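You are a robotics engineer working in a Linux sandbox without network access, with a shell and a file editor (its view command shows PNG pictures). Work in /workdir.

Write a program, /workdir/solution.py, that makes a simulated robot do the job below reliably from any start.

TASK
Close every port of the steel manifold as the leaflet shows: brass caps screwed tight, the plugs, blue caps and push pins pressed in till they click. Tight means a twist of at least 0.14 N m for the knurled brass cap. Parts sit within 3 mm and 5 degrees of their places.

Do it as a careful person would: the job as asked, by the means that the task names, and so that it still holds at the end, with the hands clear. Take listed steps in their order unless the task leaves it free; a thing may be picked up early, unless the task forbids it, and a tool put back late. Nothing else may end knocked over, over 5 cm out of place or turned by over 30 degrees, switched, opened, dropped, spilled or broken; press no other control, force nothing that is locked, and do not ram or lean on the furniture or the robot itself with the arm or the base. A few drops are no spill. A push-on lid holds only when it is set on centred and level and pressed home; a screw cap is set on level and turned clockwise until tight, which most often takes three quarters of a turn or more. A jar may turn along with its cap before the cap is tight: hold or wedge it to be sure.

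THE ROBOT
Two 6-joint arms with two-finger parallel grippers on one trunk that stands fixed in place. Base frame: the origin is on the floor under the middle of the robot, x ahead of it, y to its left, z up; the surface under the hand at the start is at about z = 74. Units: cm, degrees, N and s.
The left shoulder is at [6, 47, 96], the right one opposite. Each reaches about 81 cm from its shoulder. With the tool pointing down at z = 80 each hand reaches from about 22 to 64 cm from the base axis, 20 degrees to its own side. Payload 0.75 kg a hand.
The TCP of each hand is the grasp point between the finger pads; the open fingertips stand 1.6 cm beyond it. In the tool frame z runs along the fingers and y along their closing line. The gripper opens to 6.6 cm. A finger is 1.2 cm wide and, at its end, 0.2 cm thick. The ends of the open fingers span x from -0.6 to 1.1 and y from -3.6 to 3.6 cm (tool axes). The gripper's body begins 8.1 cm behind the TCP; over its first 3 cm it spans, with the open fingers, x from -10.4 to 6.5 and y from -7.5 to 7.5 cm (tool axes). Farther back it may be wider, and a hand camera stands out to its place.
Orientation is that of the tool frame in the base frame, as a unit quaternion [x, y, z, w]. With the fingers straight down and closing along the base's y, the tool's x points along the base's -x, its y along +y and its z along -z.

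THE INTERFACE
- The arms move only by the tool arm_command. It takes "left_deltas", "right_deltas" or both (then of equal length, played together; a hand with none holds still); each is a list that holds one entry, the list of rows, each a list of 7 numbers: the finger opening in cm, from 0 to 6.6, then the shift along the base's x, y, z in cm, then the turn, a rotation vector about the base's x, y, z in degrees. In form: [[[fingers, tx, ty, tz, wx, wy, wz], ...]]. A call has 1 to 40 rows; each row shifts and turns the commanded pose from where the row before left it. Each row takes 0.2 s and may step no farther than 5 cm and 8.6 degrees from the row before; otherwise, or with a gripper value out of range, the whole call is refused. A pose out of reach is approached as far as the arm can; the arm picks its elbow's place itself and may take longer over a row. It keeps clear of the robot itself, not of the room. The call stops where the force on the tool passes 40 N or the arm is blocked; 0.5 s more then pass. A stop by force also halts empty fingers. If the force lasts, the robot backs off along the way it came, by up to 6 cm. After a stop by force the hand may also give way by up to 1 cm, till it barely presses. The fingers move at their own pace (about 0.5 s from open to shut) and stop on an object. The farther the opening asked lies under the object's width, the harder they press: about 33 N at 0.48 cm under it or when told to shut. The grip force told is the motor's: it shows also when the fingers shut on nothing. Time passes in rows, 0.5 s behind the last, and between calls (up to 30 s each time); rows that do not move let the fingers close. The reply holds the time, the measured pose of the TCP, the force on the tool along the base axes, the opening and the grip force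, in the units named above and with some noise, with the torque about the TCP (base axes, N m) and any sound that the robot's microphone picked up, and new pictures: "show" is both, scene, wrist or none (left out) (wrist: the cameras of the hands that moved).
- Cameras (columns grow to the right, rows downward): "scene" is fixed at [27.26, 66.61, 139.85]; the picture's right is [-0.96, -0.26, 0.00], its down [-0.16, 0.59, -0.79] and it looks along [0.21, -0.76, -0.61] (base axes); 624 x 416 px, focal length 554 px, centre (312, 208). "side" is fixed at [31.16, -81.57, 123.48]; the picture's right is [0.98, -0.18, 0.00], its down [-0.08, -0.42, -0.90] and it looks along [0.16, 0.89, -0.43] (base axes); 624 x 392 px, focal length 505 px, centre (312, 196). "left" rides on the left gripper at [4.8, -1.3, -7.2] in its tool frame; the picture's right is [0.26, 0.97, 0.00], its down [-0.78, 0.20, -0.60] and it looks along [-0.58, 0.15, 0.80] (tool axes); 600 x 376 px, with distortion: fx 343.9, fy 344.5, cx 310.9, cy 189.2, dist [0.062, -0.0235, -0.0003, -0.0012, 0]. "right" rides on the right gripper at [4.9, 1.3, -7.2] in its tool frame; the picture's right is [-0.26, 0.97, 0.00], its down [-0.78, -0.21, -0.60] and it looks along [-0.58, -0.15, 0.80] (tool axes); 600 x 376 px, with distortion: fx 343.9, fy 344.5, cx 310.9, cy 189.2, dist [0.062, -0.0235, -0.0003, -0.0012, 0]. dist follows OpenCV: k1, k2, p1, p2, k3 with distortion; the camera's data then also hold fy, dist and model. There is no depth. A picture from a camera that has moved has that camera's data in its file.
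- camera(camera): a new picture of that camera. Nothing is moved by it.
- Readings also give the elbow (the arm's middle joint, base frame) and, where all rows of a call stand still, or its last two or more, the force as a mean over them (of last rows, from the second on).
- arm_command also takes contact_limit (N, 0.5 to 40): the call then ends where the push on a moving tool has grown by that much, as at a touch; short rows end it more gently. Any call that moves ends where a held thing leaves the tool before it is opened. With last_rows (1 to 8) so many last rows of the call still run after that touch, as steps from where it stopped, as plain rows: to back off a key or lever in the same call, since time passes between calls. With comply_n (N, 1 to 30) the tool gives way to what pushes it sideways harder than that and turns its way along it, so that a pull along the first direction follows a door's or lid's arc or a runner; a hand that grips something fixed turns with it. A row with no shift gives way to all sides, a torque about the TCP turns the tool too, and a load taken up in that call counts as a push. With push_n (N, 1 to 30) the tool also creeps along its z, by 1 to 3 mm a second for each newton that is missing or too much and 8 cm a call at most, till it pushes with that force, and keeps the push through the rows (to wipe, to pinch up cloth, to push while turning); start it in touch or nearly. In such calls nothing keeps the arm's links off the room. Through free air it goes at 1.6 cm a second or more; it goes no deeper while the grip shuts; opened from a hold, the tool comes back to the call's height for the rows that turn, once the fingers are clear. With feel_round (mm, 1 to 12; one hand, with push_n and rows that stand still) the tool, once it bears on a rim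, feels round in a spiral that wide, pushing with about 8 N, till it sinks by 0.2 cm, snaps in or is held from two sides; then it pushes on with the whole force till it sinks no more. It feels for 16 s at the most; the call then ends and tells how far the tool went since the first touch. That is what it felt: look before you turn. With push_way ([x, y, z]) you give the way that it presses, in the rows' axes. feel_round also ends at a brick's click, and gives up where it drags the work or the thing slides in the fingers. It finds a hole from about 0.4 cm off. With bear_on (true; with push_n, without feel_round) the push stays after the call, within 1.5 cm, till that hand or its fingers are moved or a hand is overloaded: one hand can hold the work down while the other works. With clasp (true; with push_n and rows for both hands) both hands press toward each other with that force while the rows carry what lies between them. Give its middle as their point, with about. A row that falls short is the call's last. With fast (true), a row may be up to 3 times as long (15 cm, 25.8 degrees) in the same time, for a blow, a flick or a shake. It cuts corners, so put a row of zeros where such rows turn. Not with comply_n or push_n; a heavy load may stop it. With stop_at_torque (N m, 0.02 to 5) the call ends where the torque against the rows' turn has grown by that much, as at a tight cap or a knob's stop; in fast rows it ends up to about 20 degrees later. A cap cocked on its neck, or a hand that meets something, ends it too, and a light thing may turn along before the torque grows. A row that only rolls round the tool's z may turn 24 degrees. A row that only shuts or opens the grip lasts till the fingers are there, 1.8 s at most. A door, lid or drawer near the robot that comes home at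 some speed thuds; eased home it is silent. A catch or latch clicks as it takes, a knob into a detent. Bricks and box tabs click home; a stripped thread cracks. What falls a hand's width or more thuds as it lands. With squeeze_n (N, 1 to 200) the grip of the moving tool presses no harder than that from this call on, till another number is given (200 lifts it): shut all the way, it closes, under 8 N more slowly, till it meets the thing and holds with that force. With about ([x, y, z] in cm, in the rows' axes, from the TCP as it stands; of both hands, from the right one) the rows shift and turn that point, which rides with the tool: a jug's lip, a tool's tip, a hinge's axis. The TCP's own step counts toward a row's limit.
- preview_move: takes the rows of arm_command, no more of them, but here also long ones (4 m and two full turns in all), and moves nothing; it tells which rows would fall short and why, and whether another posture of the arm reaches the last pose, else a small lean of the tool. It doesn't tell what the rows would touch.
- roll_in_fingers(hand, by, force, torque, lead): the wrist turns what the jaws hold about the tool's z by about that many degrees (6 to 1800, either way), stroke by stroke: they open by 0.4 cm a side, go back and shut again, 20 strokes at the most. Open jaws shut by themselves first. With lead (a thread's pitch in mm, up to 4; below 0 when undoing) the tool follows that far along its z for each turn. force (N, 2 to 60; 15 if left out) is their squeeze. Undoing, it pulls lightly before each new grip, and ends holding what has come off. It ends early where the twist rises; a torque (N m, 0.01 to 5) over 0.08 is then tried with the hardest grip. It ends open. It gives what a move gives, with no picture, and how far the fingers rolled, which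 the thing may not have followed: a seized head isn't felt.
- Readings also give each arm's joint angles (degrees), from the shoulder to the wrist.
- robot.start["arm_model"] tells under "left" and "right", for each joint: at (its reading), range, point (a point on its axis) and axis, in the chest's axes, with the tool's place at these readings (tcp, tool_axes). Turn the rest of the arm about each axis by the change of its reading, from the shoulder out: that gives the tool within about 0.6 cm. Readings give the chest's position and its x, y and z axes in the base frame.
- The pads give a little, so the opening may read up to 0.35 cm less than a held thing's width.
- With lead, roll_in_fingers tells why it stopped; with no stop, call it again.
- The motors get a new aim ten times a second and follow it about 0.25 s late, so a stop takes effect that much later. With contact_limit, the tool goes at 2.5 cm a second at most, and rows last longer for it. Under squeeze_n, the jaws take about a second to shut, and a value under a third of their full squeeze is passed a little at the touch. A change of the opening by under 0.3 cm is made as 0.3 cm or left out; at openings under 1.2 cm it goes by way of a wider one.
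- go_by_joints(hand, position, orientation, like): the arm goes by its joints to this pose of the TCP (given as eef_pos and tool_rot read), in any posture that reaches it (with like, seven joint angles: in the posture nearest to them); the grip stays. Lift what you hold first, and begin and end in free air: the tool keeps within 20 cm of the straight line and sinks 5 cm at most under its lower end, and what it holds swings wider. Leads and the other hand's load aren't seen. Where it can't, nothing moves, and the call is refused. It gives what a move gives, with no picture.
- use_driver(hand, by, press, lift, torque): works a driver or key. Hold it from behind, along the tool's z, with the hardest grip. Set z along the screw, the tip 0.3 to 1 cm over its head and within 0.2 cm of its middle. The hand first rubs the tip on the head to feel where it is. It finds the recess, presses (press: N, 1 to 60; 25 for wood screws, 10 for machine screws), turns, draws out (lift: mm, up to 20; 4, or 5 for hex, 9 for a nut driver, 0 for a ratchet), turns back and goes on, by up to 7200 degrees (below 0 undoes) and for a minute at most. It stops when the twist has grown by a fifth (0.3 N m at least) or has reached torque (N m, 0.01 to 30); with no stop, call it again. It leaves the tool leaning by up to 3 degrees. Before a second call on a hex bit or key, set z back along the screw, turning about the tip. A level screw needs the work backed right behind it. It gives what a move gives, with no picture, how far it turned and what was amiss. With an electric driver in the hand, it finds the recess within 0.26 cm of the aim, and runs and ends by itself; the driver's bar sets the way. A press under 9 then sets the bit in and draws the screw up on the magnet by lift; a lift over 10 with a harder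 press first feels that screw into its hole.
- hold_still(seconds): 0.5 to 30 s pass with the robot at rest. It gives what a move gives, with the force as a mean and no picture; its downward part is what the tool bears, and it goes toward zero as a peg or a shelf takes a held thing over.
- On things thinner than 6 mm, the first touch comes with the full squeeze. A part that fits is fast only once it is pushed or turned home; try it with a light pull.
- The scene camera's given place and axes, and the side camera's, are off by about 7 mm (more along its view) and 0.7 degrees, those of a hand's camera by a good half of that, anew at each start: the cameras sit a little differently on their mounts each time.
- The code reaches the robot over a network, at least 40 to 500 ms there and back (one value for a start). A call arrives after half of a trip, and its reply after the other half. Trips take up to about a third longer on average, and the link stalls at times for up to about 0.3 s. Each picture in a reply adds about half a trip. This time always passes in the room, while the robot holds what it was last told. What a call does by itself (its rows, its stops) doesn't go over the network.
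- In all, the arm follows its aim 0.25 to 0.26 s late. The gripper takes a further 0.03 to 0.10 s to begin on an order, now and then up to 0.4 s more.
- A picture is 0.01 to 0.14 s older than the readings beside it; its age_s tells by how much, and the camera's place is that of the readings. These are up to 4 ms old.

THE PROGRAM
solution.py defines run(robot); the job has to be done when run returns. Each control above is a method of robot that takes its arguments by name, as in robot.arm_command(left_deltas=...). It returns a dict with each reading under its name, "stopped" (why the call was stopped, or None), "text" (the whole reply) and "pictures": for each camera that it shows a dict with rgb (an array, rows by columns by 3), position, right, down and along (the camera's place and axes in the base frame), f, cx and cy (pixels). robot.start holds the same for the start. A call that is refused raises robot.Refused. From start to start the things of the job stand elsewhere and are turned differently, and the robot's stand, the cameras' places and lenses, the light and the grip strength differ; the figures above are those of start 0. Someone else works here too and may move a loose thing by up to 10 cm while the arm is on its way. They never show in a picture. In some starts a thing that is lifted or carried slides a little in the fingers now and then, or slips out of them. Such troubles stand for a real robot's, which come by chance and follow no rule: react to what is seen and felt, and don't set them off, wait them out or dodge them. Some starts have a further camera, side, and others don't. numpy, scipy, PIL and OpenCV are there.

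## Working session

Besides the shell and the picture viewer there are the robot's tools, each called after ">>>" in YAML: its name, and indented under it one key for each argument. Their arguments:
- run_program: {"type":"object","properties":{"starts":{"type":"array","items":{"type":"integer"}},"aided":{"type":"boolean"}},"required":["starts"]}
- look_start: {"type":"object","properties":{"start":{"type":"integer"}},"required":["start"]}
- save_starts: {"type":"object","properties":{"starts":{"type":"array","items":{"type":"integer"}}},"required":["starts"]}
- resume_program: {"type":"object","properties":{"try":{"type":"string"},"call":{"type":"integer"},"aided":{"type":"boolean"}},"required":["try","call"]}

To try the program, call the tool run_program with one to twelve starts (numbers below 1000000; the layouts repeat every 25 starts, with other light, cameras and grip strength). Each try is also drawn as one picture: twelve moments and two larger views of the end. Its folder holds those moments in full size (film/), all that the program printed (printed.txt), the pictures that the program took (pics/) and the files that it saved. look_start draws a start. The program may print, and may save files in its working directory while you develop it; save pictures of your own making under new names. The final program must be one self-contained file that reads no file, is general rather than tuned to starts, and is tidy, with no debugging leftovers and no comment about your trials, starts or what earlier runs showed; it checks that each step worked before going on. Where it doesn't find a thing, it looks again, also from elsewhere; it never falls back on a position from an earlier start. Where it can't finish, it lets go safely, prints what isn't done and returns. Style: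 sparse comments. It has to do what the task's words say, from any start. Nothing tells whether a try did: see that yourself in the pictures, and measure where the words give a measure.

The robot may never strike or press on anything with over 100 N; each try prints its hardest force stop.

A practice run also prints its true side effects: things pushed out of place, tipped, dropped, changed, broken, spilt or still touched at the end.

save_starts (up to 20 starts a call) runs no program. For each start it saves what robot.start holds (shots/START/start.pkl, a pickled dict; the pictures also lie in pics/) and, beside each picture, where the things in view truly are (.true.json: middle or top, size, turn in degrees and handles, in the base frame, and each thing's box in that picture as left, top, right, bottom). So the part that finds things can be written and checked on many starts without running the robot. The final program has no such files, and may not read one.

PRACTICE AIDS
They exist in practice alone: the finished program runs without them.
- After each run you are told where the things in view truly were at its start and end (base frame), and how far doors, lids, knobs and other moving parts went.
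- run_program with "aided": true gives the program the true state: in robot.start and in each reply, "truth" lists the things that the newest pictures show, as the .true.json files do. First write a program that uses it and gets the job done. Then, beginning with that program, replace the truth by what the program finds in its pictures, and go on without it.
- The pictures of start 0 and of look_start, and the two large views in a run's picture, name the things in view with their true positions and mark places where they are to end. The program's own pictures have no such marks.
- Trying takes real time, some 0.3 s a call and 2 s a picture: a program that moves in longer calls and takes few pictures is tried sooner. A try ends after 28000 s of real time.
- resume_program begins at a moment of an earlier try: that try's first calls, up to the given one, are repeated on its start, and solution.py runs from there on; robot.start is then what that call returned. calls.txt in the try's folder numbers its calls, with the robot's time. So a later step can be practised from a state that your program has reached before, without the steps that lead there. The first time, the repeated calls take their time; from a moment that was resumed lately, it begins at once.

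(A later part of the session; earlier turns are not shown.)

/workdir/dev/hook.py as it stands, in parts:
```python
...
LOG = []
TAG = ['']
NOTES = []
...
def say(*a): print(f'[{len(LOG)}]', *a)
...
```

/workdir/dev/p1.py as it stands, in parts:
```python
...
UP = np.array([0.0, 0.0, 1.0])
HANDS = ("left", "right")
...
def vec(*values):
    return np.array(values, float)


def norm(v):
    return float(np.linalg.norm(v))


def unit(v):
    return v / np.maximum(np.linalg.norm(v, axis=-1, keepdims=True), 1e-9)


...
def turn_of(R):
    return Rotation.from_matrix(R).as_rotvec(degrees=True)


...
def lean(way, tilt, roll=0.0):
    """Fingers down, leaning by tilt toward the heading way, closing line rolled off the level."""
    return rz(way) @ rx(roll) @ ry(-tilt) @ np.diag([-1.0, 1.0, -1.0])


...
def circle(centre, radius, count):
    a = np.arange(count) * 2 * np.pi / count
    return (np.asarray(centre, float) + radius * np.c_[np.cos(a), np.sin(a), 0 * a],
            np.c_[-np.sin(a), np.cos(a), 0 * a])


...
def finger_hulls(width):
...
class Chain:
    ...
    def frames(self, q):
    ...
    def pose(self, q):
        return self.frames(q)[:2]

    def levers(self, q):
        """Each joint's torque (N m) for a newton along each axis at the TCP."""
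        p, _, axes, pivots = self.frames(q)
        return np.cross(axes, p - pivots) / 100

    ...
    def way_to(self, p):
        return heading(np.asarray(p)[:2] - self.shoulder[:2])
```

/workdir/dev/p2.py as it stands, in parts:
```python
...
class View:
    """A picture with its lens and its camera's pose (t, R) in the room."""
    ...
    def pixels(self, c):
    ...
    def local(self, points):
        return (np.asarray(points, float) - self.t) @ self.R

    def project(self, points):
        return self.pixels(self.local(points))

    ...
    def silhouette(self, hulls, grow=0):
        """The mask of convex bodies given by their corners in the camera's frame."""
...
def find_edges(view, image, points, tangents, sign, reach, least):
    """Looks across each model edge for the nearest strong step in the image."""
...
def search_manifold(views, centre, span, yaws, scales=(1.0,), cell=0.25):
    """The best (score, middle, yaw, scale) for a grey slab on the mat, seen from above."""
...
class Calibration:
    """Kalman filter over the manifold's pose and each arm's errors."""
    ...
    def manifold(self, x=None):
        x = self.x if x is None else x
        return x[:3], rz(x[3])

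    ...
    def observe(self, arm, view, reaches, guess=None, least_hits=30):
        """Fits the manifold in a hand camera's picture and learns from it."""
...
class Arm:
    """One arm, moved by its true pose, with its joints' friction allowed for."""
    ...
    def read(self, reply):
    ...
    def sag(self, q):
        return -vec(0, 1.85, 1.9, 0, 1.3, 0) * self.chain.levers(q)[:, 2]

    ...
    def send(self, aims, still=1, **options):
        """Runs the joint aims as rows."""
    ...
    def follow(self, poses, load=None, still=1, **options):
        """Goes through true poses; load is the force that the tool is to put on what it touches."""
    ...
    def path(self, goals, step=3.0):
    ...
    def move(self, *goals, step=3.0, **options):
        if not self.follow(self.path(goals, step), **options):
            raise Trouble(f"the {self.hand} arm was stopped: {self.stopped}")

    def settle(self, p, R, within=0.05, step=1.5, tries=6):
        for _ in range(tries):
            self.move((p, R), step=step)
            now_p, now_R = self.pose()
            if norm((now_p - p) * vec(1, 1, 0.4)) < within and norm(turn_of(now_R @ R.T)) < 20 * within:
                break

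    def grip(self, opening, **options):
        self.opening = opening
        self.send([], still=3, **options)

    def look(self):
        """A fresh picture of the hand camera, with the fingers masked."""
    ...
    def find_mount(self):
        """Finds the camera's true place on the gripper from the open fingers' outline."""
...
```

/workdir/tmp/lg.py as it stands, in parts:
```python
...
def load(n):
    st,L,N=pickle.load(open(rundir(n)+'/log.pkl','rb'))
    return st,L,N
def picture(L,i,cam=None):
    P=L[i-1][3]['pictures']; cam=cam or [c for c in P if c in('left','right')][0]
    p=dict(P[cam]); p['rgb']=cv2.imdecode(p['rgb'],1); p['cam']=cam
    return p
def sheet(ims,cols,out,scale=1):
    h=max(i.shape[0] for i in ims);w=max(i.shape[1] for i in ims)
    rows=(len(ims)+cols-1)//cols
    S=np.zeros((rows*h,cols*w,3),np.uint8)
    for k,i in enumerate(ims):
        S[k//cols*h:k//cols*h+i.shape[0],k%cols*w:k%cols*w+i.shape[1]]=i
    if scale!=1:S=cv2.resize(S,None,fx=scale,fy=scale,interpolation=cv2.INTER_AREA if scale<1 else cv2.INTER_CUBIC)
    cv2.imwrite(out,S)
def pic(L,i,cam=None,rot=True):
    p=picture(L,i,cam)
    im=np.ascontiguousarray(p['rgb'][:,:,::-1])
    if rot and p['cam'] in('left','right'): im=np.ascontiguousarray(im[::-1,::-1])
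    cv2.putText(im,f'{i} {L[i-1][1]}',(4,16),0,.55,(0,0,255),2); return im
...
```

>>> run_program:
  starts: [0]

```text
start 0: the program ran to its end; ended at 226 s after 162 calls; force stops 0; side effects: none; picture: runs/006_start0/film.png
truly, at the start (base frame, cm): valve face cover middle [59.1, 23.6, 74.7], turned -94.0 degrees; large port plug middle [68.7, -9.1, 75.3], turned -77.0 degrees; large port plug middle [68.7, -19.7, 75.3], turned -106.0 degrees; small port plug middle [54.7, -17.3, 75.3], turned -106.0 degrees; small port plug middle [60.0, -24.0, 75.3], turned -63.0 degrees; small port plug middle [58.0, -33.4, 75.3], turned -85.0 degrees; thread cap middle [41.6, -13.3, 74.8], turned -110.0 degrees; thread cap middle [49.0, -28.6, 74.8], turned -75.0 degrees; knurled brass cap middle [35.6, 11.0, 74.9], turned -79.0 degrees; knurled brass cap middle [48.2, 23.0, 74.9], turned -63.0 degrees; push pin middle [67.0, 28.2, 76.2], turned -80.0 degrees; push pin middle [67.8, 23.9, 76.2], turned -80.0 degrees; steel manifold middle [55.7, 1.0, 77.3], turned -90.0 degrees
truly, at the end (base frame, cm): valve face cover middle [59.0, 29.3, 74.7], turned -93.0 degrees; large port plug middle [68.7, -9.1, 75.3], turned -77.0 degrees; large port plug middle [68.7, -19.7, 75.3], turned -106.0 degrees; small port plug middle [54.7, -17.3, 75.3], turned -106.0 degrees; small port plug middle [60.0, -24.0, 75.3], turned -63.0 degrees; small port plug middle [58.0, -33.4, 75.3], turned -85.0 degrees; thread cap middle [41.6, -13.3, 74.8], turned -110.0 degrees; thread cap middle [49.0, -28.6, 74.8], turned -75.0 degrees; knurled brass cap middle [35.6, 11.0, 74.9], turned -79.0 degrees; knurled brass cap middle [48.2, 23.0, 74.9], turned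 -63.0 degrees; push pin middle [67.0, 28.2, 76.2], turned -80.0 degrees; push pin middle [67.8, 23.9, 76.2], turned -80.0 degrees; leaflet middle [82.3, -2.1, 87.3], turned -88.0 degrees; lid middle [87.7, -35.0, 89.3], turned -80.0 degrees; penetrating oil can middle [87.7, -35.0, 82.1], turned -80.0 degrees; steel manifold middle [55.7, 1.0, 77.3], turned -90.0 degrees
1 -0.04]
[11] left 4 True manifold [54.91 -0.02 78.51 -1.  ] jump [-0.02 -0.04  0.03] miss [-0.04 -0.06  0.27]
[13] left 5 True manifold [54.91  0.01 78.51 -0.95] jump [ 0.   -0.02  0.01] miss [-0.36 -0.32  0.04]
[13] [-0.15 -0.08  0.09 -2.49 -0.01 -1.69  0.05  0.06 -0.24  0.    0.   -0.01 -0.18  0.05 -0.01  0.05  0.02 -0.1  -0.05 -0.01 -0.03 -0.   -0.01  0.01 -0.02  0.01  0.  ]
[16] mount True [ 0.14  0.02 -0.96] [-0.01 -0.21  0.03]
[17] fine 0.6769456267356873 [55.91  0.76 78.51] 1.0490987897135364 1
[17] right 0 True manifold [55.79  0.97 78.53  0.09] jump [-0.95 -1.02  0.08] miss [-0.15 -0.12 -0.28]
[19] right 1 True manifold [55.83  1.05 78.51  0.14] jump [-0.06 -0.04 -0.04] miss [0.08 0.12 0.06]
[21] right 2 True manifold [55.86  1.08 78.5   0.17] jump [-0.02 -0.02 -0.02] miss [ 0.1  -0.13  0.03]
[23] right 3 True manifold [55.84  1.08 78.54  0.15] jump [0.07 0.01 0.04] miss [0.13 0.06 0.09]
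[25] right 4 True manifold [55.83  1.06 78.53  0.13] jump [-0.02 -0.04 -0.01] miss [ 0.08 -0.12  0.13]
[27] right 5 True manifold [55.83  1.06 78.53  0.14] jump [ 0.01 -0.   -0.01] miss [-0.39  0.14 -0.06]
[27] [-0.2   0.06 -0.19  1.03 -0.15 -0.26 -0.   -0.04 -0.11 -0.03 -0.11 -0.02 -0.06 -0.12 -0.02  0.04 -0.06 -0.04 -0.06  0.   -0.    0.   -0.   -0.   -0.01  0.    0.  ]
[31] brass [-0.    0.03 -0.07] [ 0.12 -0.04  0.1 ]
[37] brass [ 0.01 -0.03  0.05] [-0.25 -0.21 -0.01]
[40] brass [0.   0.02 0.06] [ 0.36  0.43 -0.04]
[47] brass [-0.07  0.08 -0.29] [0.2  0.23 0.11]
[56] cover [ 0.09 -0.06  0.12] [-0.1  -0.28 -0.02]
[63] cover [-0.03  0.07  0.02] [ 0.37 -0.05 -0.17]
[70] cover [ 0.02 -0.09  0.06] [-0.03 -0.19  0.18]
[77] cover [0.02 0.02 0.1 ] [-0.09  0.01 -0.06]
[81] pin [ 0.02 -0.01 -0.02] [ 0.31 -0.05 -0.24]
[84] pin [ 0.01 -0.01 -0.03] [-0.11  0.28  0.09]
[91] pin [-0.12  0.02 -0.01] [-0.03  0.63 -0.03]
[94] pin [-0.02 -0.01  0.03] [-0.03  0.09 -0.18]
[101] blue [ 0.03  0.02 -0.05] [ 0.23  0.11 -0.03]
[104] blue [0.04 0.02 0.  ] [ 0.28 -0.26  0.37]
[111] blue [-0.1   0.01 -0.1 ] [ 0.1   0.43 -0.25]
[118] blue [ 0.03 -0.05 -0.36] [-0.24  0.06 -0.22]
[127] yellow [ 0.08 -0.04  0.14] [-0.19 -0.1   0.29]
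[132] yellow [-0.03 -0.    0.08] [ 0.14  0.18 -0.06]
[137] yellow [-0.02  0.01 -0.07] [-0.04  0.02  0.23]
[140] yellow [-0.04 -0.02 -0.14] [ 0.08 -0.22  0.18]
[149] red [ 0.1  -0.04  0.08] [-0.01 -0.42 -0.14]
[151] red [ 0.01 -0.01  0.01] [ 0.05 -0.05  0.01]
[155] red [-0.    0.03  0.03] [ 0.11 -0.03 -0.07]
[161] red [-0.02  0.03 -0.05] [-0.31  0.01  0.15]
cpu 3
```

```bash
cd /workdir; head -12 runs/006_start0/printed.txt; python3 tmp/lg.py 6 4 0.7 28-95
```

```text
[0] coarse 0.35983461141586304 [55.   0.5 78.5] 0.0
[2] mount True [-0.12  0.08 -0.2 ] [ 0.21  0.38 -0.05]
[3] fine 0.6627007126808167 [55.75  1.25 78.5 ] -4.0 1
[3] left 0 True manifold [54.97 -0.08 78.48 -1.78] jump [-0.51  0.03  0.27] miss [-0.52 -0.33 -0.03]
[5] left 1 True manifold [54.97 -0.11 78.44 -1.02] jump [-0.2  -0.16 -0.  ] miss [-0.28 -0.45  0.02]
[7] left 2 True manifold [54.95  0.   78.47 -0.97] jump [-0.04 -0.06  0.03] miss [-0.01 -0.07  0.24]
[9] left 3 True manifold [54.96  0.02 78.48 -0.99] jump [-0.01 -0.01 -0.02] miss [ 0.33  0.21 -0.04]
[11] left 4 True manifold [54.91 -0.02 78.51 -1.  ] jump [-0.02 -0.04  0.03] miss [-0.04 -0.06  0.27]
[13] left 5 True manifold [54.91  0.01 78.51 -0.95] jump [ 0.   -0.02  0.01] miss [-0.36 -0.32  0.04]
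[13] [-0.15 -0.08  0.09 -2.49 -0.01 -1.69  0.05  0.06 -0.24  0.    0.   -0.01 -0.18  0.05 -0.01  0.05  0.02 -0.1  -0.05 -0.01 -0.03 -0.   -0.01  0.01 -0.02  0.01  0.  ]
[16] mount True [ 0.14  0.02 -0.96] [-0.01 -0.21  0.03]
[17] fine 0.6769456267356873 [55.91  0.76 78.51] 1.0490987897135364 1
```

View /workdir/tmp/a.png

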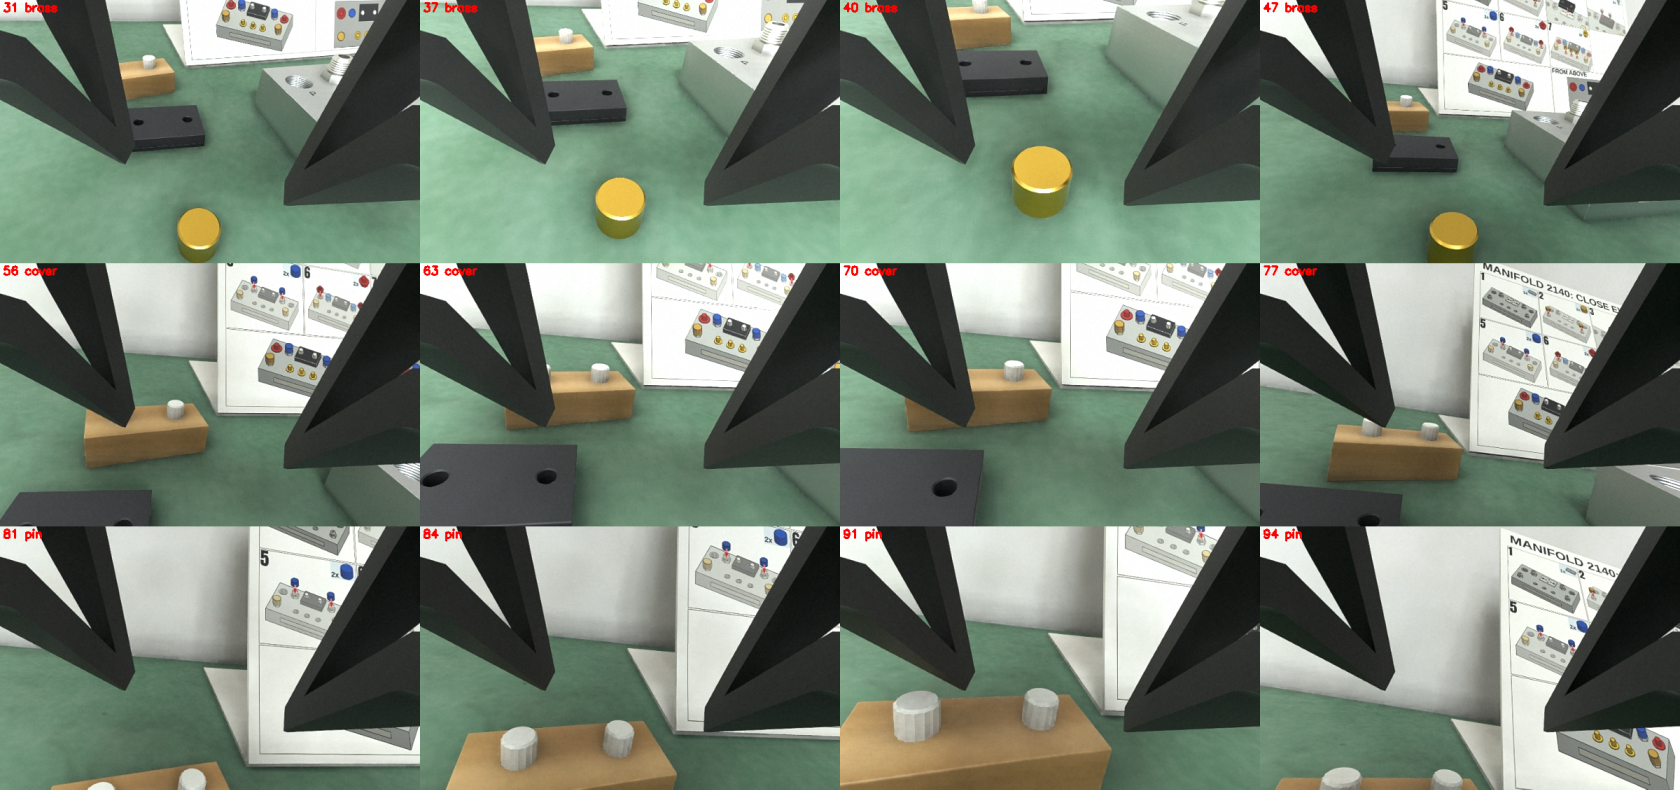

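```bash
cd /workdir; python3 tmp/lg.py 6 4 0.7 96-170
```

```text
(no output)
```

View /workdir/tmp/a.png

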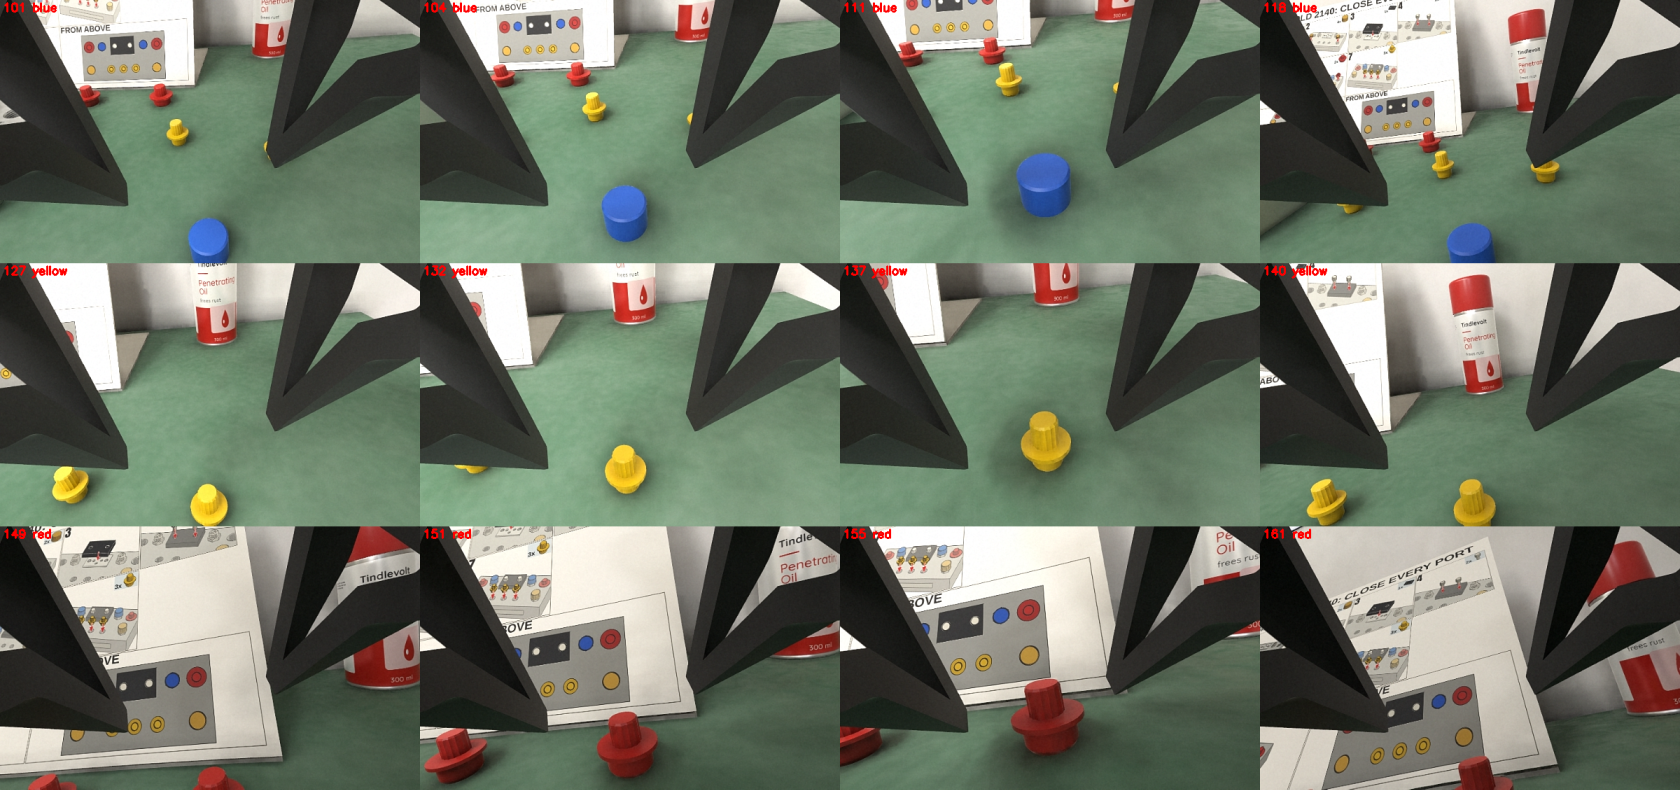

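```bash
cd /workdir; cat > tmp/z.py <<'E'
import sys; sys.path.insert(0,'/workdir/tmp')
from lg import *
st,L,N=load(6)
ims=[]
for i,(x,y,r) in ((40,(288,255,70)),(111,(290,262,70)),(137,(294,252,70)),(155,(297,272,70)),(91,(110,268,70)),(40,(235,105,75)),(47,(220,215,75)),(151,(297,305,70))):
    im=pic(L,i)[max(y-r,0):y+r,x-r:x+r]
    ims.append(cv2.resize(im,(420,420),interpolation=cv2.INTER_CUBIC))
sheet(ims,4,'tmp/a.png')
E
python3 tmp/z.py
```

```text
(no output)
```

View /workdir/tmp/a.png

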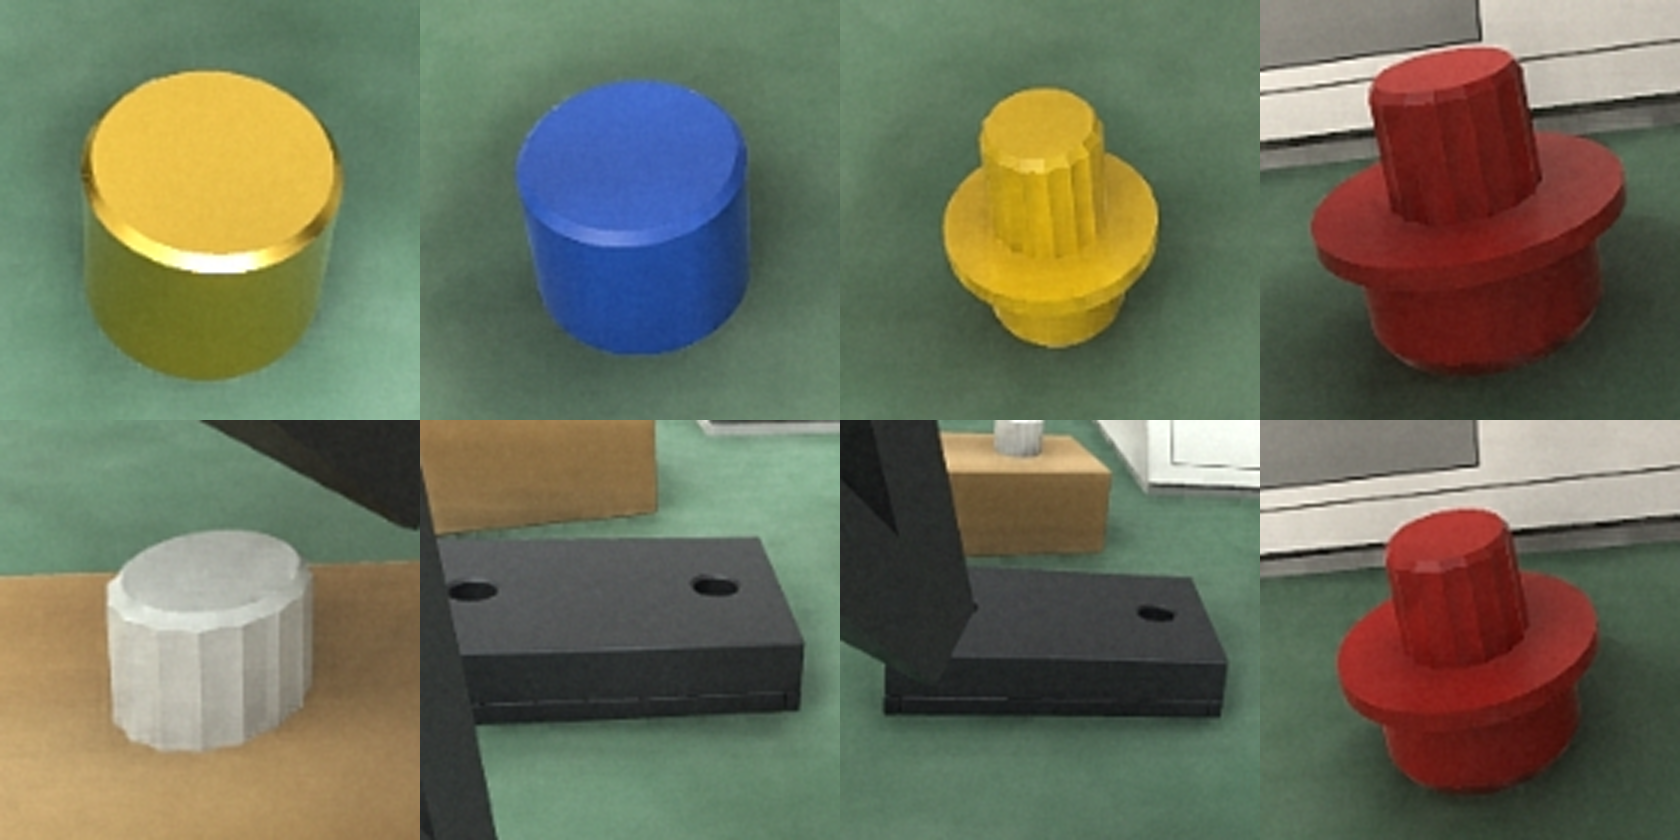

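```bash
cd /workdir; cat > tmp/prof.py <<'E'
import sys; sys.path.insert(0,'/workdir/tmp')
from lg import *
exec(open('/workdir/dev/p1.py').read());exec(open('/workdir/dev/p2.py').read())
np.set_printoptions(precision=3,suppress=True,linewidth=200)
from scipy.optimize import least_squares
def lathe(*rings):
    return np.concatenate([circle((0,0,z),r,48)[0] for z,r in rings])
def outline_of(view,bodies,t,R,spacing=3.0):
    polys=[];pieces=[]
    for body in bodies:
        uv=view.pixels(t+body@R.T).astype(np.float32)
        order=cv2.convexHull(uv,returnPoints=False)[:,0]
        polys.append((order,uv[order]))
    out=[]
    for k,(body,(order,uv)) in enumerate(zip(bodies,polys)):
        nxt=np.roll(np.arange(len(order)),-1)
        length=np.linalg.norm(uv[nxt]-uv,axis=1);cum=np.r_[0,np.cumsum(length)]
        s=np.arange(0.5,cum[-1],spacing);i=np.searchsorted(cum,s)-1;f=(s-cum[i])/length[i]
        q=uv[i]+f[:,None]*(uv[nxt[i]]-uv[i])
        keep=np.ones(len(s),bool)
        for j,(_,other) in enumerate(polys):
            if j!=k: keep&=np.array([cv2.pointPolygonTest(other,(float(a),float(b)),True)<-1.5 for a,b in q])
        out+= [(k,order[a],order[nxt[a]],b) for a,b in zip(i[keep],f[keep])]
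    return out
def pts(bodies,o):
    A=np.array([bodies[k][a] for k,a,b,f in o]);B=np.array([bodies[k][b] for k,a,b,f in o]);f=np.array([x[3] for x in o])
    return A+f[:,None]*(B-A),unit(B-A)
st,L,N=load(6)
shapes={
'brass':(lambda d:[lathe((0,d[0]),(d[1]-d[2],d[0]),(d[1],d[0]-d[2]))],[1.25,1.8,.1],(1,0,-1)),
'blue':(lambda d:[lathe((0,d[0]),(d[1]-d[2],d[0]),(d[1],d[0]-d[2]))],[1.2,1.7,.1],(0,-1,1)),
'yellow':(lambda d:[lathe((0,d[0]-d[6]),(d[6],d[0]),(d[1],d[0])),lathe((d[1],d[2]),(d[3],d[2])),lathe((d[3],d[4]),(d[5]-.07,d[4]),(d[5],d[4]-.07))],[.78,1.1,1.1,1.35,.58,2.6,.1],(1,0,-1)),
'red':(lambda d:[lathe((0,d[0]-d[6]),(d[6],d[0]),(d[1],d[0])),lathe((d[1],d[2]),(d[3],d[2])),lathe((d[3],d[4]),(d[5]-.07,d[4]),(d[5],d[4]-.07))],[1.22,1.1,1.55,1.35,.72,2.55,.1],(1,-1,0)),
'pin':(lambda d:[lathe((0,d[0]),(d[1]-.08,d[0]),(d[1],d[0]-.08))],[.7,1.1],(0,0,1)),
}
ims=[]
for name,(shape,d0,w) in shapes.items():
    V=[]
    for n in N:
        if n[0]==name:
            v=View(picture(L,n[1]));v.t,v.R=n[2],n[3];spot=n[4].copy()
            t,R=n[7];v.hidden=v.silhouette([(h-t)@R for h in finger_hulls(n[6])],4)
            v.img=v.rgb@np.array(w,np.float32);V.append(v)
    if name=='pin':spot[2]+=.6
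    d0=np.array(d0);x=np.r_[d0,np.zeros(3),np.zeros(3*len(V))];nd=len(d0)
    for reach in (14,10,6,4,3,2,2):
        obs=[]
        for k,v in enumerate(V):
            t=v.local(spot+x[nd:nd+3]+x[nd+3+3*k:nd+6+3*k]);B=shape(x[:nd]);o=outline_of(v,B,t,v.R.T);P,T=pts(B,o)
            vis,found,uv,ac=find_edges(v,v.img,t+P@v.R,T@v.R,-np.ones(len(P)),reach,5)
            obs.append(([a for a,f in zip(o,found) if f],uv[found],ac[found]))
        def res(y,prior=True):
            r=[];B=shape(y[:nd])
            for k,(v,(o,uv,ac)) in enumerate(zip(V,obs)):
                if o: r.append(np.sum((v.project(spot+y[nd:nd+3]+y[nd+3+3*k:nd+6+3*k]+pts(B,o)[0])-uv)*ac,1)/max(.5,reach/4))
            if prior:r+=[(y[:nd]-d0)/(.2 if reach<5 else .005),y[nd:nd+3]/.5,y[nd+3:]/.02]
            return np.concatenate(r)
        x=least_squares(res,x,loss='soft_l1').x
    print(name,'dims',x[:nd],'off',x[nd:nd+3],'rms',np.median(np.abs(res(x,False)))*.5,'\n',x[nd+3:].reshape(-1,3))
    k=2;v=V[k];B=shape(x[:nd]);uv=v.project(spot+x[nd:nd+3]+x[nd+3+3*k:nd+6+3*k]+pts(B,obs[k][0])[0])
    c=uv.mean(0).astype(int);im=cv2.resize(v.rgb.astype(np.uint8)[:,:,::-1],None,fx=3,fy=3,interpolation=cv2.INTER_CUBIC)
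    for u in uv:cv2.circle(im,tuple(np.rint(u*3+1).astype(int).tolist()),1,(255,0,255),-1)
    ims.append(im[max(c[1]*3-200,0):c[1]*3+200,c[0]*3-200:c[0]*3+200][::-1,::-1])
sheet(ims,5,'tmp/a.png')
E
python3 tmp/prof.py
```

```text
brass dims [1.224 1.866 0.163] off [-0.026  0.081  0.103] rms 0.11836531742387787 
 [[ 0.006 -0.007  0.001]
 [-0.002 -0.011  0.   ]
 [-0.012 -0.003  0.006]
 [ 0.007  0.085 -0.007]]
blue dims [1.187 1.719 0.095] off [ 0.005  0.013 -0.112] rms 0.07212400469981228 
 [[-0.008  0.001 -0.013]
 [ 0.018  0.004  0.015]
 [ 0.014  0.     0.041]
 [-0.035 -0.006 -0.075]]
yellow dims [0.701 1.113 1.093 1.323 0.579 2.554 0.177] off [-0.127 -0.113  0.08 ] rms 0.08268885840841428 
 [[-0.004 -0.007 -0.005]
 [ 0.005  0.024 -0.   ]
 [ 0.003  0.006  0.003]
 [-0.004 -0.024  0.002]]
red dims [1.165 1.169 1.546 1.386 0.754 2.638 0.233] off [ 0.001  0.009 -0.101] rms 0.09590647619671405 
 [[ 0.007 -0.008  0.002]
 [ 0.014 -0.001 -0.001]
 [-0.007  0.004  0.045]
 [-0.015  0.005 -0.085]]
pin dims [0.698 1.128] off [-0.043  0.004  0.032] rms 0.11846855796761563 
 [[-0.005 -0.008 -0.002]
 [ 0.014  0.007  0.005]
 [-0.005 -0.031  0.012]
 [-0.002  0.036 -0.017]]
```

View /workdir/tmp/a.png

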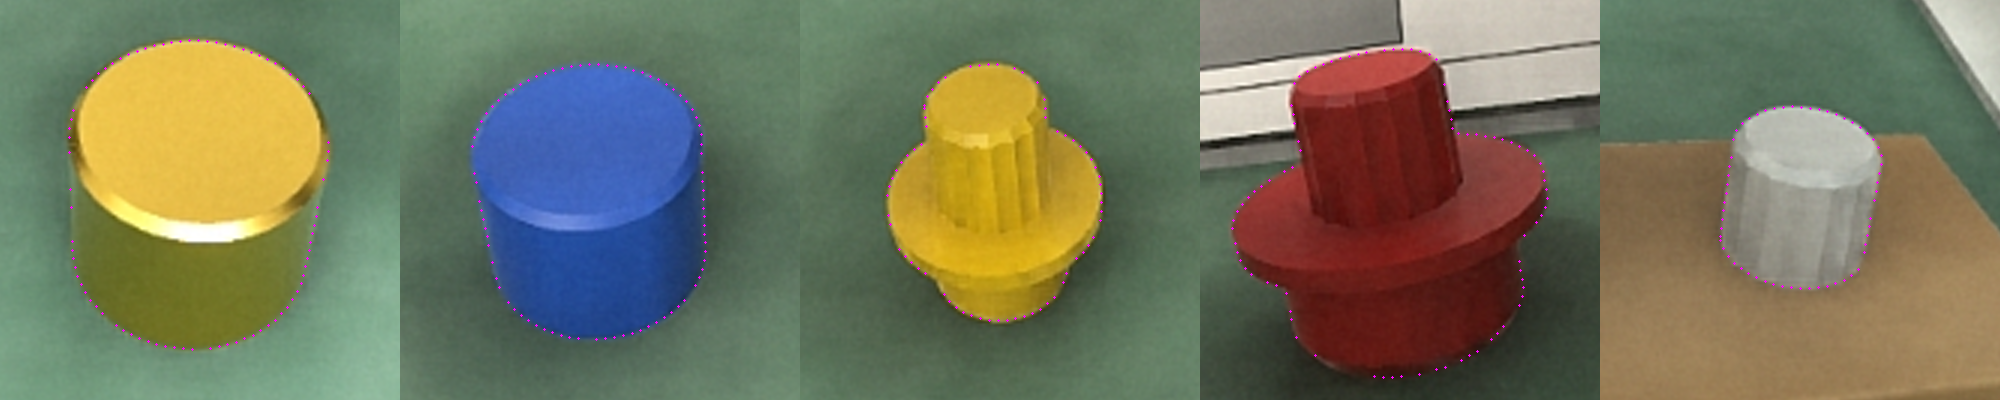

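```bash
cd /workdir; cat > dev/cal.py <<'E'

def survey_manifold(robot, arms, cal, hands=HANDS):
    views = [View(p) for p in robot.start["pictures"].values()]
    score, middle, yaw, _ = search_manifold(views, vec(50, 0, 78.5), 17, range(-30, 31, 5), cell=0.5)
    cal.x[:4] = np.r_[middle, yaw]
    for hand, side in (("left", 1), ("right", -1)):
        if hand not in hands: continue
        arm = arms[hand]
        for k, (off, tilt, dw) in enumerate((((-12, 8, 15), 0, 0), ((-8, 4, 13), 15, 0), ((-6, 2, 10), 15, 20), ((-3, 3, 6), 25, 0), ((-2, 10, 8), 35, -10), ((3, -2, 7), 45, 0))):
            t, M = cal.manifold()
            p = t + M @ (vec(*off) * vec(1, side, 1))
            R = lean(arm.chain.way_to(p) + side * dw, tilt)
            arm.move((p, R))
            TAG[0] = f'cal{k}'
            if k == 0:
                assert arm.find_mount()
            view = arm.look()
            guess = None
            if k == 0:
                score, middle, yaw, scale = search_manifold([view], t, 8, cal.x[3] + np.arange(-12, 13, 2), (0.9, 0.95, 1, 1.05, 1.1))
                middle = view.t + (middle - view.t) / scale
                guess = np.r_[M.T @ (middle - t), 0, 0, yaw - cal.x[3]]
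            assert cal.observe(arm, view, (14, 10, 6, 4, 3, 2), guess)
        p = vec(38, side * 25, 96)
        arm.move((arm.pose()[0] + 6 * UP, arm.pose()[1]), (p, lean(arm.chain.way_to(p), 0)))
    say('manifold', cal.x[:4])
E
cat > dev/e4.py <<'E'

def note(arm, tag):
    p, R, axes, piv = arm.chain.frames(arm.q)
    tau = arm.chain.levers(arm.q) @ arm.force + axes @ arm.torque
    NOTES.append((tag, len(LOG), arm.aim.copy(), arm.q.copy(), arm.sag(arm.q), tau, arm.force, arm.torque, arm.pose()))
    return tau

def main(robot):
    cal = Calibration()
    arms = {hand: Arm(robot, hand, cal) for hand in HANDS}
    survey_manifold(robot, arms, cal, ('left',))
    arm = arms['left']
    t, M = cal.manifold()
    arm.grip(0.0)
    for tilt, dw in ((45, 0), (30, 35)):
        spot = t + M @ vec(-0.5, 4, 0)
        R = lean(arm.chain.way_to(spot) + dw, tilt)
        p = spot - R @ vec(0.75, 0, 1.74)
        arm.move((p + 8 * UP, R))
        arm.settle(p + 1.5 * UP, R)
        TAG[0] = 'press'
        cal.observe(arm, arm.look(), (6, 4, 3, 2))
        t, M = cal.manifold(); spot = t + M @ vec(-0.5, 4, 0); p = spot - R @ vec(0.75, 0, 1.74)
        for h in (0.8, 0.4, 0.2, 0.1, 0, -0.1, -0.2, -0.3):
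            arm.move((p + h * UP, R), still=3)
            note(arm, 'down')
            say('h', h, arm.pose()[0] - p, arm.force)
        print(arm.reply['text'], list(arm.reply))
        for f in (3, 6, 10, 15, 20, 25, 15, 5):
            ok = arm.follow([(p, R)], load=-f * UP, still=3)
            tau = note(arm, 'load')
            read = arm.pose()
            view = arm.look()
            NOTES.append(('view', len(LOG), view.t, view.R, cal.manifold()))
            say('f', f, ok, read[0] - p, turn_of(read[1] @ R.T), 'F', arm.force, 'defl', arm.aim + arm.sag(arm.q) - arm.q, 'tau', tau)
        arm.move((p + 3 * UP, R))
        arm.settle(p + 0.5 * UP, R)
        arm.move((p - 0.1 * UP, R))
        for f in (5, 15, 25):
            arm.send([], still=10, push_n=f, push_way=[0, 0, -1])
            say('push_n', f, arm.pose()[0] - p, turn_of(arm.pose()[1] @ R.T), arm.force, arm.stopped)
            arm.send([], still=3)
            say('after', f, arm.pose()[0] - p, turn_of(arm.pose()[1] @ R.T), arm.force, arm.stopped)
        print(LOG[-2][3]['text'])
        arm.move((p + 6 * UP, R))
        say('up', arm.pose()[0] - p - 6 * UP, turn_of(arm.pose()[1] @ R.T))
        break
E
dev/mk p1.py p2.py cal.py e4.py
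```

```text
(no output)
```

>>> run_program:
  starts: [0]

```text
start 0: the program ran to its end; ended at 95 s after 62 calls; force stops 1, the hardest at 40 N; side effects: none; picture: runs/007_start0/film.png
truly, at the start (base frame, cm): valve face cover middle [59.1, 23.6, 74.7], turned -94.0 degrees; large port plug middle [68.7, -9.1, 75.3], turned -77.0 degrees; large port plug middle [68.7, -19.7, 75.3], turned -106.0 degrees; small port plug middle [54.7, -17.3, 75.3], turned -106.0 degrees; small port plug middle [60.0, -24.0, 75.3], turned -63.0 degrees; small port plug middle [58.0, -33.4, 75.3], turned -85.0 degrees; thread cap middle [41.6, -13.3, 74.8], turned -110.0 degrees; thread cap middle [49.0, -28.6, 74.8], turned -75.0 degrees; knurled brass cap middle [35.6, 11.0, 74.9], turned -79.0 degrees; knurled brass cap middle [48.2, 23.0, 74.9], turned -63.0 degrees; push pin middle [67.0, 28.2, 76.2], turned -80.0 degrees; push pin middle [67.8, 23.9, 76.2], turned -80.0 degrees; steel manifold middle [55.7, 1.0, 77.3], turned -90.0 degrees
truly, at the end (base frame, cm): valve face cover middle [59.1, 23.6, 74.7], turned -94.0 degrees; large port plug middle [68.7, -9.1, 75.3], turned -77.0 degrees; large port plug middle [68.7, -19.7, 75.3], turned -106.0 degrees; small port plug middle [54.7, -17.3, 75.3], turned -106.0 degrees; small port plug middle [60.0, -24.0, 75.3], turned -63.0 degrees; small port plug middle [58.0, -33.4, 75.3], turned -85.0 degrees; thread cap middle [41.6, -13.3, 74.8], turned -110.0 degrees; thread cap middle [49.0, -28.6, 74.8], turned -75.0 degrees; knurled brass cap middle [35.6, 11.0, 74.9], turned -79.0 degrees; knurled brass cap middle [48.2, 23.0, 74.9], turned -63.0 degrees; push pin middle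 [67.0, 28.2, 76.2], turned -80.0 degrees; push pin middle [67.8, 23.9, 76.2], turned -80.0 degrees; steel manifold middle [55.7, 1.0, 77.3], turned -90.0 degrees; push pin holder middle [67.4, 26.0, 75.3], turned -80.0 degrees; leaflet middle [82.3, -2.1, 87.3], turned -88.0 degrees
0.21 -0.01] F [ 0.17  1.64 16.2 ] defl [-0.23  1.85  1.15 -0.96  0.8   0.57] tau [ 0.82 -9.46 -5.34  0.08 -1.9   0.01]
[37] f 10 True [ 0.08 -0.01  0.07] [ 0.22 -0.25  0.03] F [-5.34  6.52 22.66] defl [-0.16  2.87  1.6  -1.97  1.43  1.94] tau [  0.62 -13.12  -6.17   0.05  -2.29  -0.02]
[39] f 15 True [ 0.1  -0.01  0.07] [ 0.    0.22 -0.01] F [-4.91  2.92 27.85] defl [-0.05  3.76  2.27  1.17  1.96 -0.99] tau [ -0.36 -16.84  -8.93  -0.01  -3.37  -0.01]
[41] f 20 True [ 0.11 -0.01  0.07] [0.15 0.38 0.42] F [-8.08  6.46 34.23] defl [-0.24  4.67  2.97 -1.03  2.45  1.16] tau [  0.2  -20.15 -10.07   0.01  -3.84  -0.06]
[43] f 25 True [ 0.12 -0.01  0.07] [0.39 0.35 0.1 ] F [-2.37  3.78 39.39] defl [-0.31  5.44  3.61 -0.41  3.07  0.52] tau [  0.5  -24.43 -13.99   0.09  -5.22  -0.  ]
[45] f 15 False [0.15 0.01 0.12] [0.39 0.35 0.1 ] F [-0.01 -0.16 -0.28] defl [ 0.04 -0.    0.03 -0.74 -0.07  0.72] tau [-0.67 -0.32 -0.17 -0.06 -0.08 -0.02]
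[47] f 5 True [0.14 0.03 0.11] [ 0.06 -0.08 -0.08] F [ 5.77 -5.94  3.71] defl [-0.25  0.58  1.12  0.05  0.5   0.04] tau [-0.28 -3.94 -4.18  0.   -1.77 -0.  ]
[56] push_n 5 [ 0.37 -0.33  0.08] [-0.92 -1.36 -0.4 ] [-6.44  5.87  6.76] None
[57] after 5 [ 0.38 -0.34  0.08] [-0.92 -1.36 -0.4 ] [-5.44  5.16  7.57] None
[58] push_n 15 [ 1.09 -0.97  0.03] [-2.57 -3.58 -0.38] [-3.6   4.04 12.7 ] None
[59] after 15 [ 1.09 -0.99  0.03] [-2.58 -3.58 -0.38] [-2.13  2.73 14.99] None
[60] push_n 25 [ 1.09 -2.52  0.  ] [-4.44 -5.46 -1.43] [-8.2   7.16 23.53] None
[61] after 25 [ 1.09 -2.54  0.  ] [-4.44 -5.46 -1.43] [-8.41  6.02 25.95] None
t: 91.8
left_eef_pos: [55.29, 2.11, 80.03]
left_tool_rot: [0.36, 0.824, -0.14, 0.415]
left_wrist_force: [-8.9, 7.2, 27.0]
left_mean force: [-8.2, 7.16, 23.53]
left_torque: [0.08, 0.09, -0.01]
left_grip_width: 0.0
left_gripper_force: 0.1
left_joint angles: [42.4, 50.7, 0.0, 76.3, -9.1, 1.1, 4.3]
left_elbow: [25.9, 28.8, 110.39]
right_eef_pos: [32.68, -13.33, 100.82]
right_tool_rot: [-0.002, 1.0, -0.007, -0.008]
right_wrist_force: [0.7, 0.4, 0.0]
right_mean force: [0.14, 0.21, 0.13]
right_torque: [-0.01, 0.02, 0.01]
right_grip_width: 6.61
right_gripper_force: 0.1
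right_joint angles: [51.5, 15.0, 0.0, 80.1, 0.3, 86.1, 51.2]
right_elbow: [14.41, -36.41, 123.4]
left joints allow a turn about the tool's z of: [210.0, -190.0]
chest position: [-0.03, 0.01, 95.99]
chest axes: [[1.0, 0.0, 0.0005], [0.0, 1.0, 0.0], [-0.0005, 0.0, 1.0]]
stops so far: 1, the hardest at 40 N
[62] up [-0.2   0.43 -5.66] [0.11 0.37 0.28]
cpu 1
```

```bash
cd /workdir; cat runs/007*/printed.txt
```

```text
[14] manifold [54.98  0.06 78.44 -0.87]
[24] h 0.8 [ 0.04 -0.15  0.93] [-5.24  3.35  3.05]
[25] h 0.4 [0.01 0.06 0.38] [-3.76  5.02  2.57]
[26] h 0.2 [-0.02  0.11  0.11] [-3.93  3.71  3.37]
[27] h 0.1 [-0.   -0.07  0.16] [-1.89  0.28  3.17]
[28] h 0 [-0.02 -0.09  0.1 ] [-4.26  3.58  4.01]
[29] h -0.1 [-0.01 -0.1   0.1 ] [-0.28  1.4   5.49]
[30] h -0.2 [ 0.01 -0.11  0.1 ] [-4.8  2.7  7.8]
[31] h -0.3 [ 0.26 -0.04  0.07] [-3.63  4.15  8.57]
t: 49.9
left_eef_pos: [54.51, 4.66, 80.1]
left_tool_rot: [0.355, 0.85, -0.119, 0.371]
left_wrist_force: [-4.5, 3.9, 8.4]
left_mean force: [-3.63, 4.15, 8.57]
left_torque: [-0.1, -0.11, -0.04]
left_grip_width: 0.0
left_gripper_force: 24.4
left_joint angles: [41.3, 47.2, 0.0, 79.7, -4.9, 7.3, 0.6]
left_elbow: [25.58, 29.79, 112.0]
right_eef_pos: [32.67, -13.33, 100.81]
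right_tool_rot: [-0.002, 1.0, -0.007, -0.008]
right_wrist_force: [0.0, 0.3, 0.1]
right_mean force: [0.23, 0.34, 0.06]
right_torque: [-0.02, -0.01, -0.01]
right_grip_width: 6.61
right_gripper_force: 0.0
right_joint angles: [51.5, 15.0, 0.0, 80.1, 0.3, 86.2, 51.2]
right_elbow: [14.41, -36.41, 123.4]
left joints allow a turn about the tool's z of: [180.0, -180.0]
chest position: [-0.0, 0.01, 96.0]
chest axes: [[1.0, 0.0, 0.0001], [0.0, 1.0, 0.0], [-0.0001, 0.0, 1.0]] ['stopped', 'text', 't', 'left_eef_pos', 'left_tool_rot', 'left_wrist_force', 'left_mean force', 'left_torque', 'left_grip_width', 'left_gripper_force', 'left_joint angles', 'left_elbow', 'right_eef_pos', 'right_tool_rot', 'right_wrist_force', 'right_mean force', 'right_torque', 'right_grip_width', 'right_gripper_force', 'right_joint angles', 'right_elbow', "left joints allow a turn about the tool's z of", 'chest position', 'chest axes', 'pictures']
[33] f 3 True [ 0.08 -0.01  0.09] [-0.22 -0.09 -0.03] F [ 2.93 -1.96  5.2 ] defl [-0.31  0.39  0.72  0.54  0.63 -0.36] tau [ 0.04 -4.12 -3.13 -0.04 -1.39 -0.06]
[35] f 6 True [ 0.08 -0.01  0.08] [ 0.12 -0.21 -0.01] F [ 0.17  1.64 16.2 ] defl [-0.23  1.85  1.15 -0.96  0.8   0.57] tau [ 0.82 -9.46 -5.34  0.08 -1.9   0.01]
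[37] f 10 True [ 0.08 -0.01  0.07] [ 0.22 -0.25  0.03] F [-5.34  6.52 22.66] defl [-0.16  2.87  1.6  -1.97  1.43  1.94] tau [  0.62 -13.12  -6.17   0.05  -2.29  -0.02]
[39] f 15 True [ 0.1  -0.01  0.07] [ 0.    0.22 -0.01] F [-4.91  2.92 27.85] defl [-0.05  3.76  2.27  1.17  1.96 -0.99] tau [ -0.36 -16.84  -8.93  -0.01  -3.37  -0.01]
[41] f 20 True [ 0.11 -0.01  0.07] [0.15 0.38 0.42] F [-8.08  6.46 34.23] defl [-0.24  4.67  2.97 -1.03  2.45  1.16] tau [  0.2  -20.15 -10.07   0.01  -3.84  -0.06]
[43] f 25 True [ 0.12 -0.01  0.07] [0.39 0.35 0.1 ] F [-2.37  3.78 39.39] defl [-0.31  5.44  3.61 -0.41  3.07  0.52] tau [  0.5  -24.43 -13.99   0.09  -5.22  -0.  ]
[45] f 15 False [0.15 0.01 0.12] [0.39 0.35 0.1 ] F [-0.01 -0.16 -0.28] defl [ 0.04 -0.    0.03 -0.74 -0.07  0.72] tau [-0.67 -0.32 -0.17 -0.06 -0.08 -0.02]
[47] f 5 True [0.14 0.03 0.11] [ 0.06 -0.08 -0.08] F [ 5.77 -5.94  3.71] defl [-0.25  0.58  1.12  0.05  0.5   0.04] tau [-0.28 -3.94 -4.18  0.   -1.77 -0.  ]
[56] push_n 5 [ 0.37 -0.33  0.08] [-0.92 -1.36 -0.4 ] [-6.44  5.87  6.76] None
[57] after 5 [ 0.38 -0.34  0.08] [-0.92 -1.36 -0.4 ] [-5.44  5.16  7.57] None
[58] push_n 15 [ 1.09 -0.97  0.03] [-2.57 -3.58 -0.38] [-3.6   4.04 12.7 ] None
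[59] after 15 [ 1.09 -0.99  0.03] [-2.58 -3.58 -0.38] [-2.13  2.73 14.99] None
[60] push_n 25 [ 1.09 -2.52  0.  ] [-4.44 -5.46 -1.43] [-8.2   7.16 23.53] None
[61] after 25 [ 1.09 -2.54  0.  ] [-4.44 -5.46 -1.43] [-8.41  6.02 25.95] None
t: 91.8
left_eef_pos: [55.29, 2.11, 80.03]
left_tool_rot: [0.36, 0.824, -0.14, 0.415]
left_wrist_force: [-8.9, 7.2, 27.0]
left_mean force: [-8.2, 7.16, 23.53]
left_torque: [0.08, 0.09, -0.01]
left_grip_width: 0.0
left_gripper_force: 0.1
left_joint angles: [42.4, 50.7, 0.0, 76.3, -9.1, 1.1, 4.3]
left_elbow: [25.9, 28.8, 110.39]
right_eef_pos: [32.68, -13.33, 100.82]
right_tool_rot: [-0.002, 1.0, -0.007, -0.008]
right_wrist_force: [0.7, 0.4, 0.0]
right_mean force: [0.14, 0.21, 0.13]
right_torque: [-0.01, 0.02, 0.01]
right_grip_width: 6.61
right_gripper_force: 0.1
right_joint angles: [51.5, 15.0, 0.0, 80.1, 0.3, 86.1, 51.2]
right_elbow: [14.41, -36.41, 123.4]
left joints allow a turn about the tool's z of: [210.0, -190.0]
chest position: [-0.03, 0.01, 95.99]
chest axes: [[1.0, 0.0, 0.0005], [0.0, 1.0, 0.0], [-0.0005, 0.0, 1.0]]
stops so far: 1, the hardest at 40 N
[62] up [-0.2   0.43 -5.66] [0.11 0.37 0.28]
cpu 1
```

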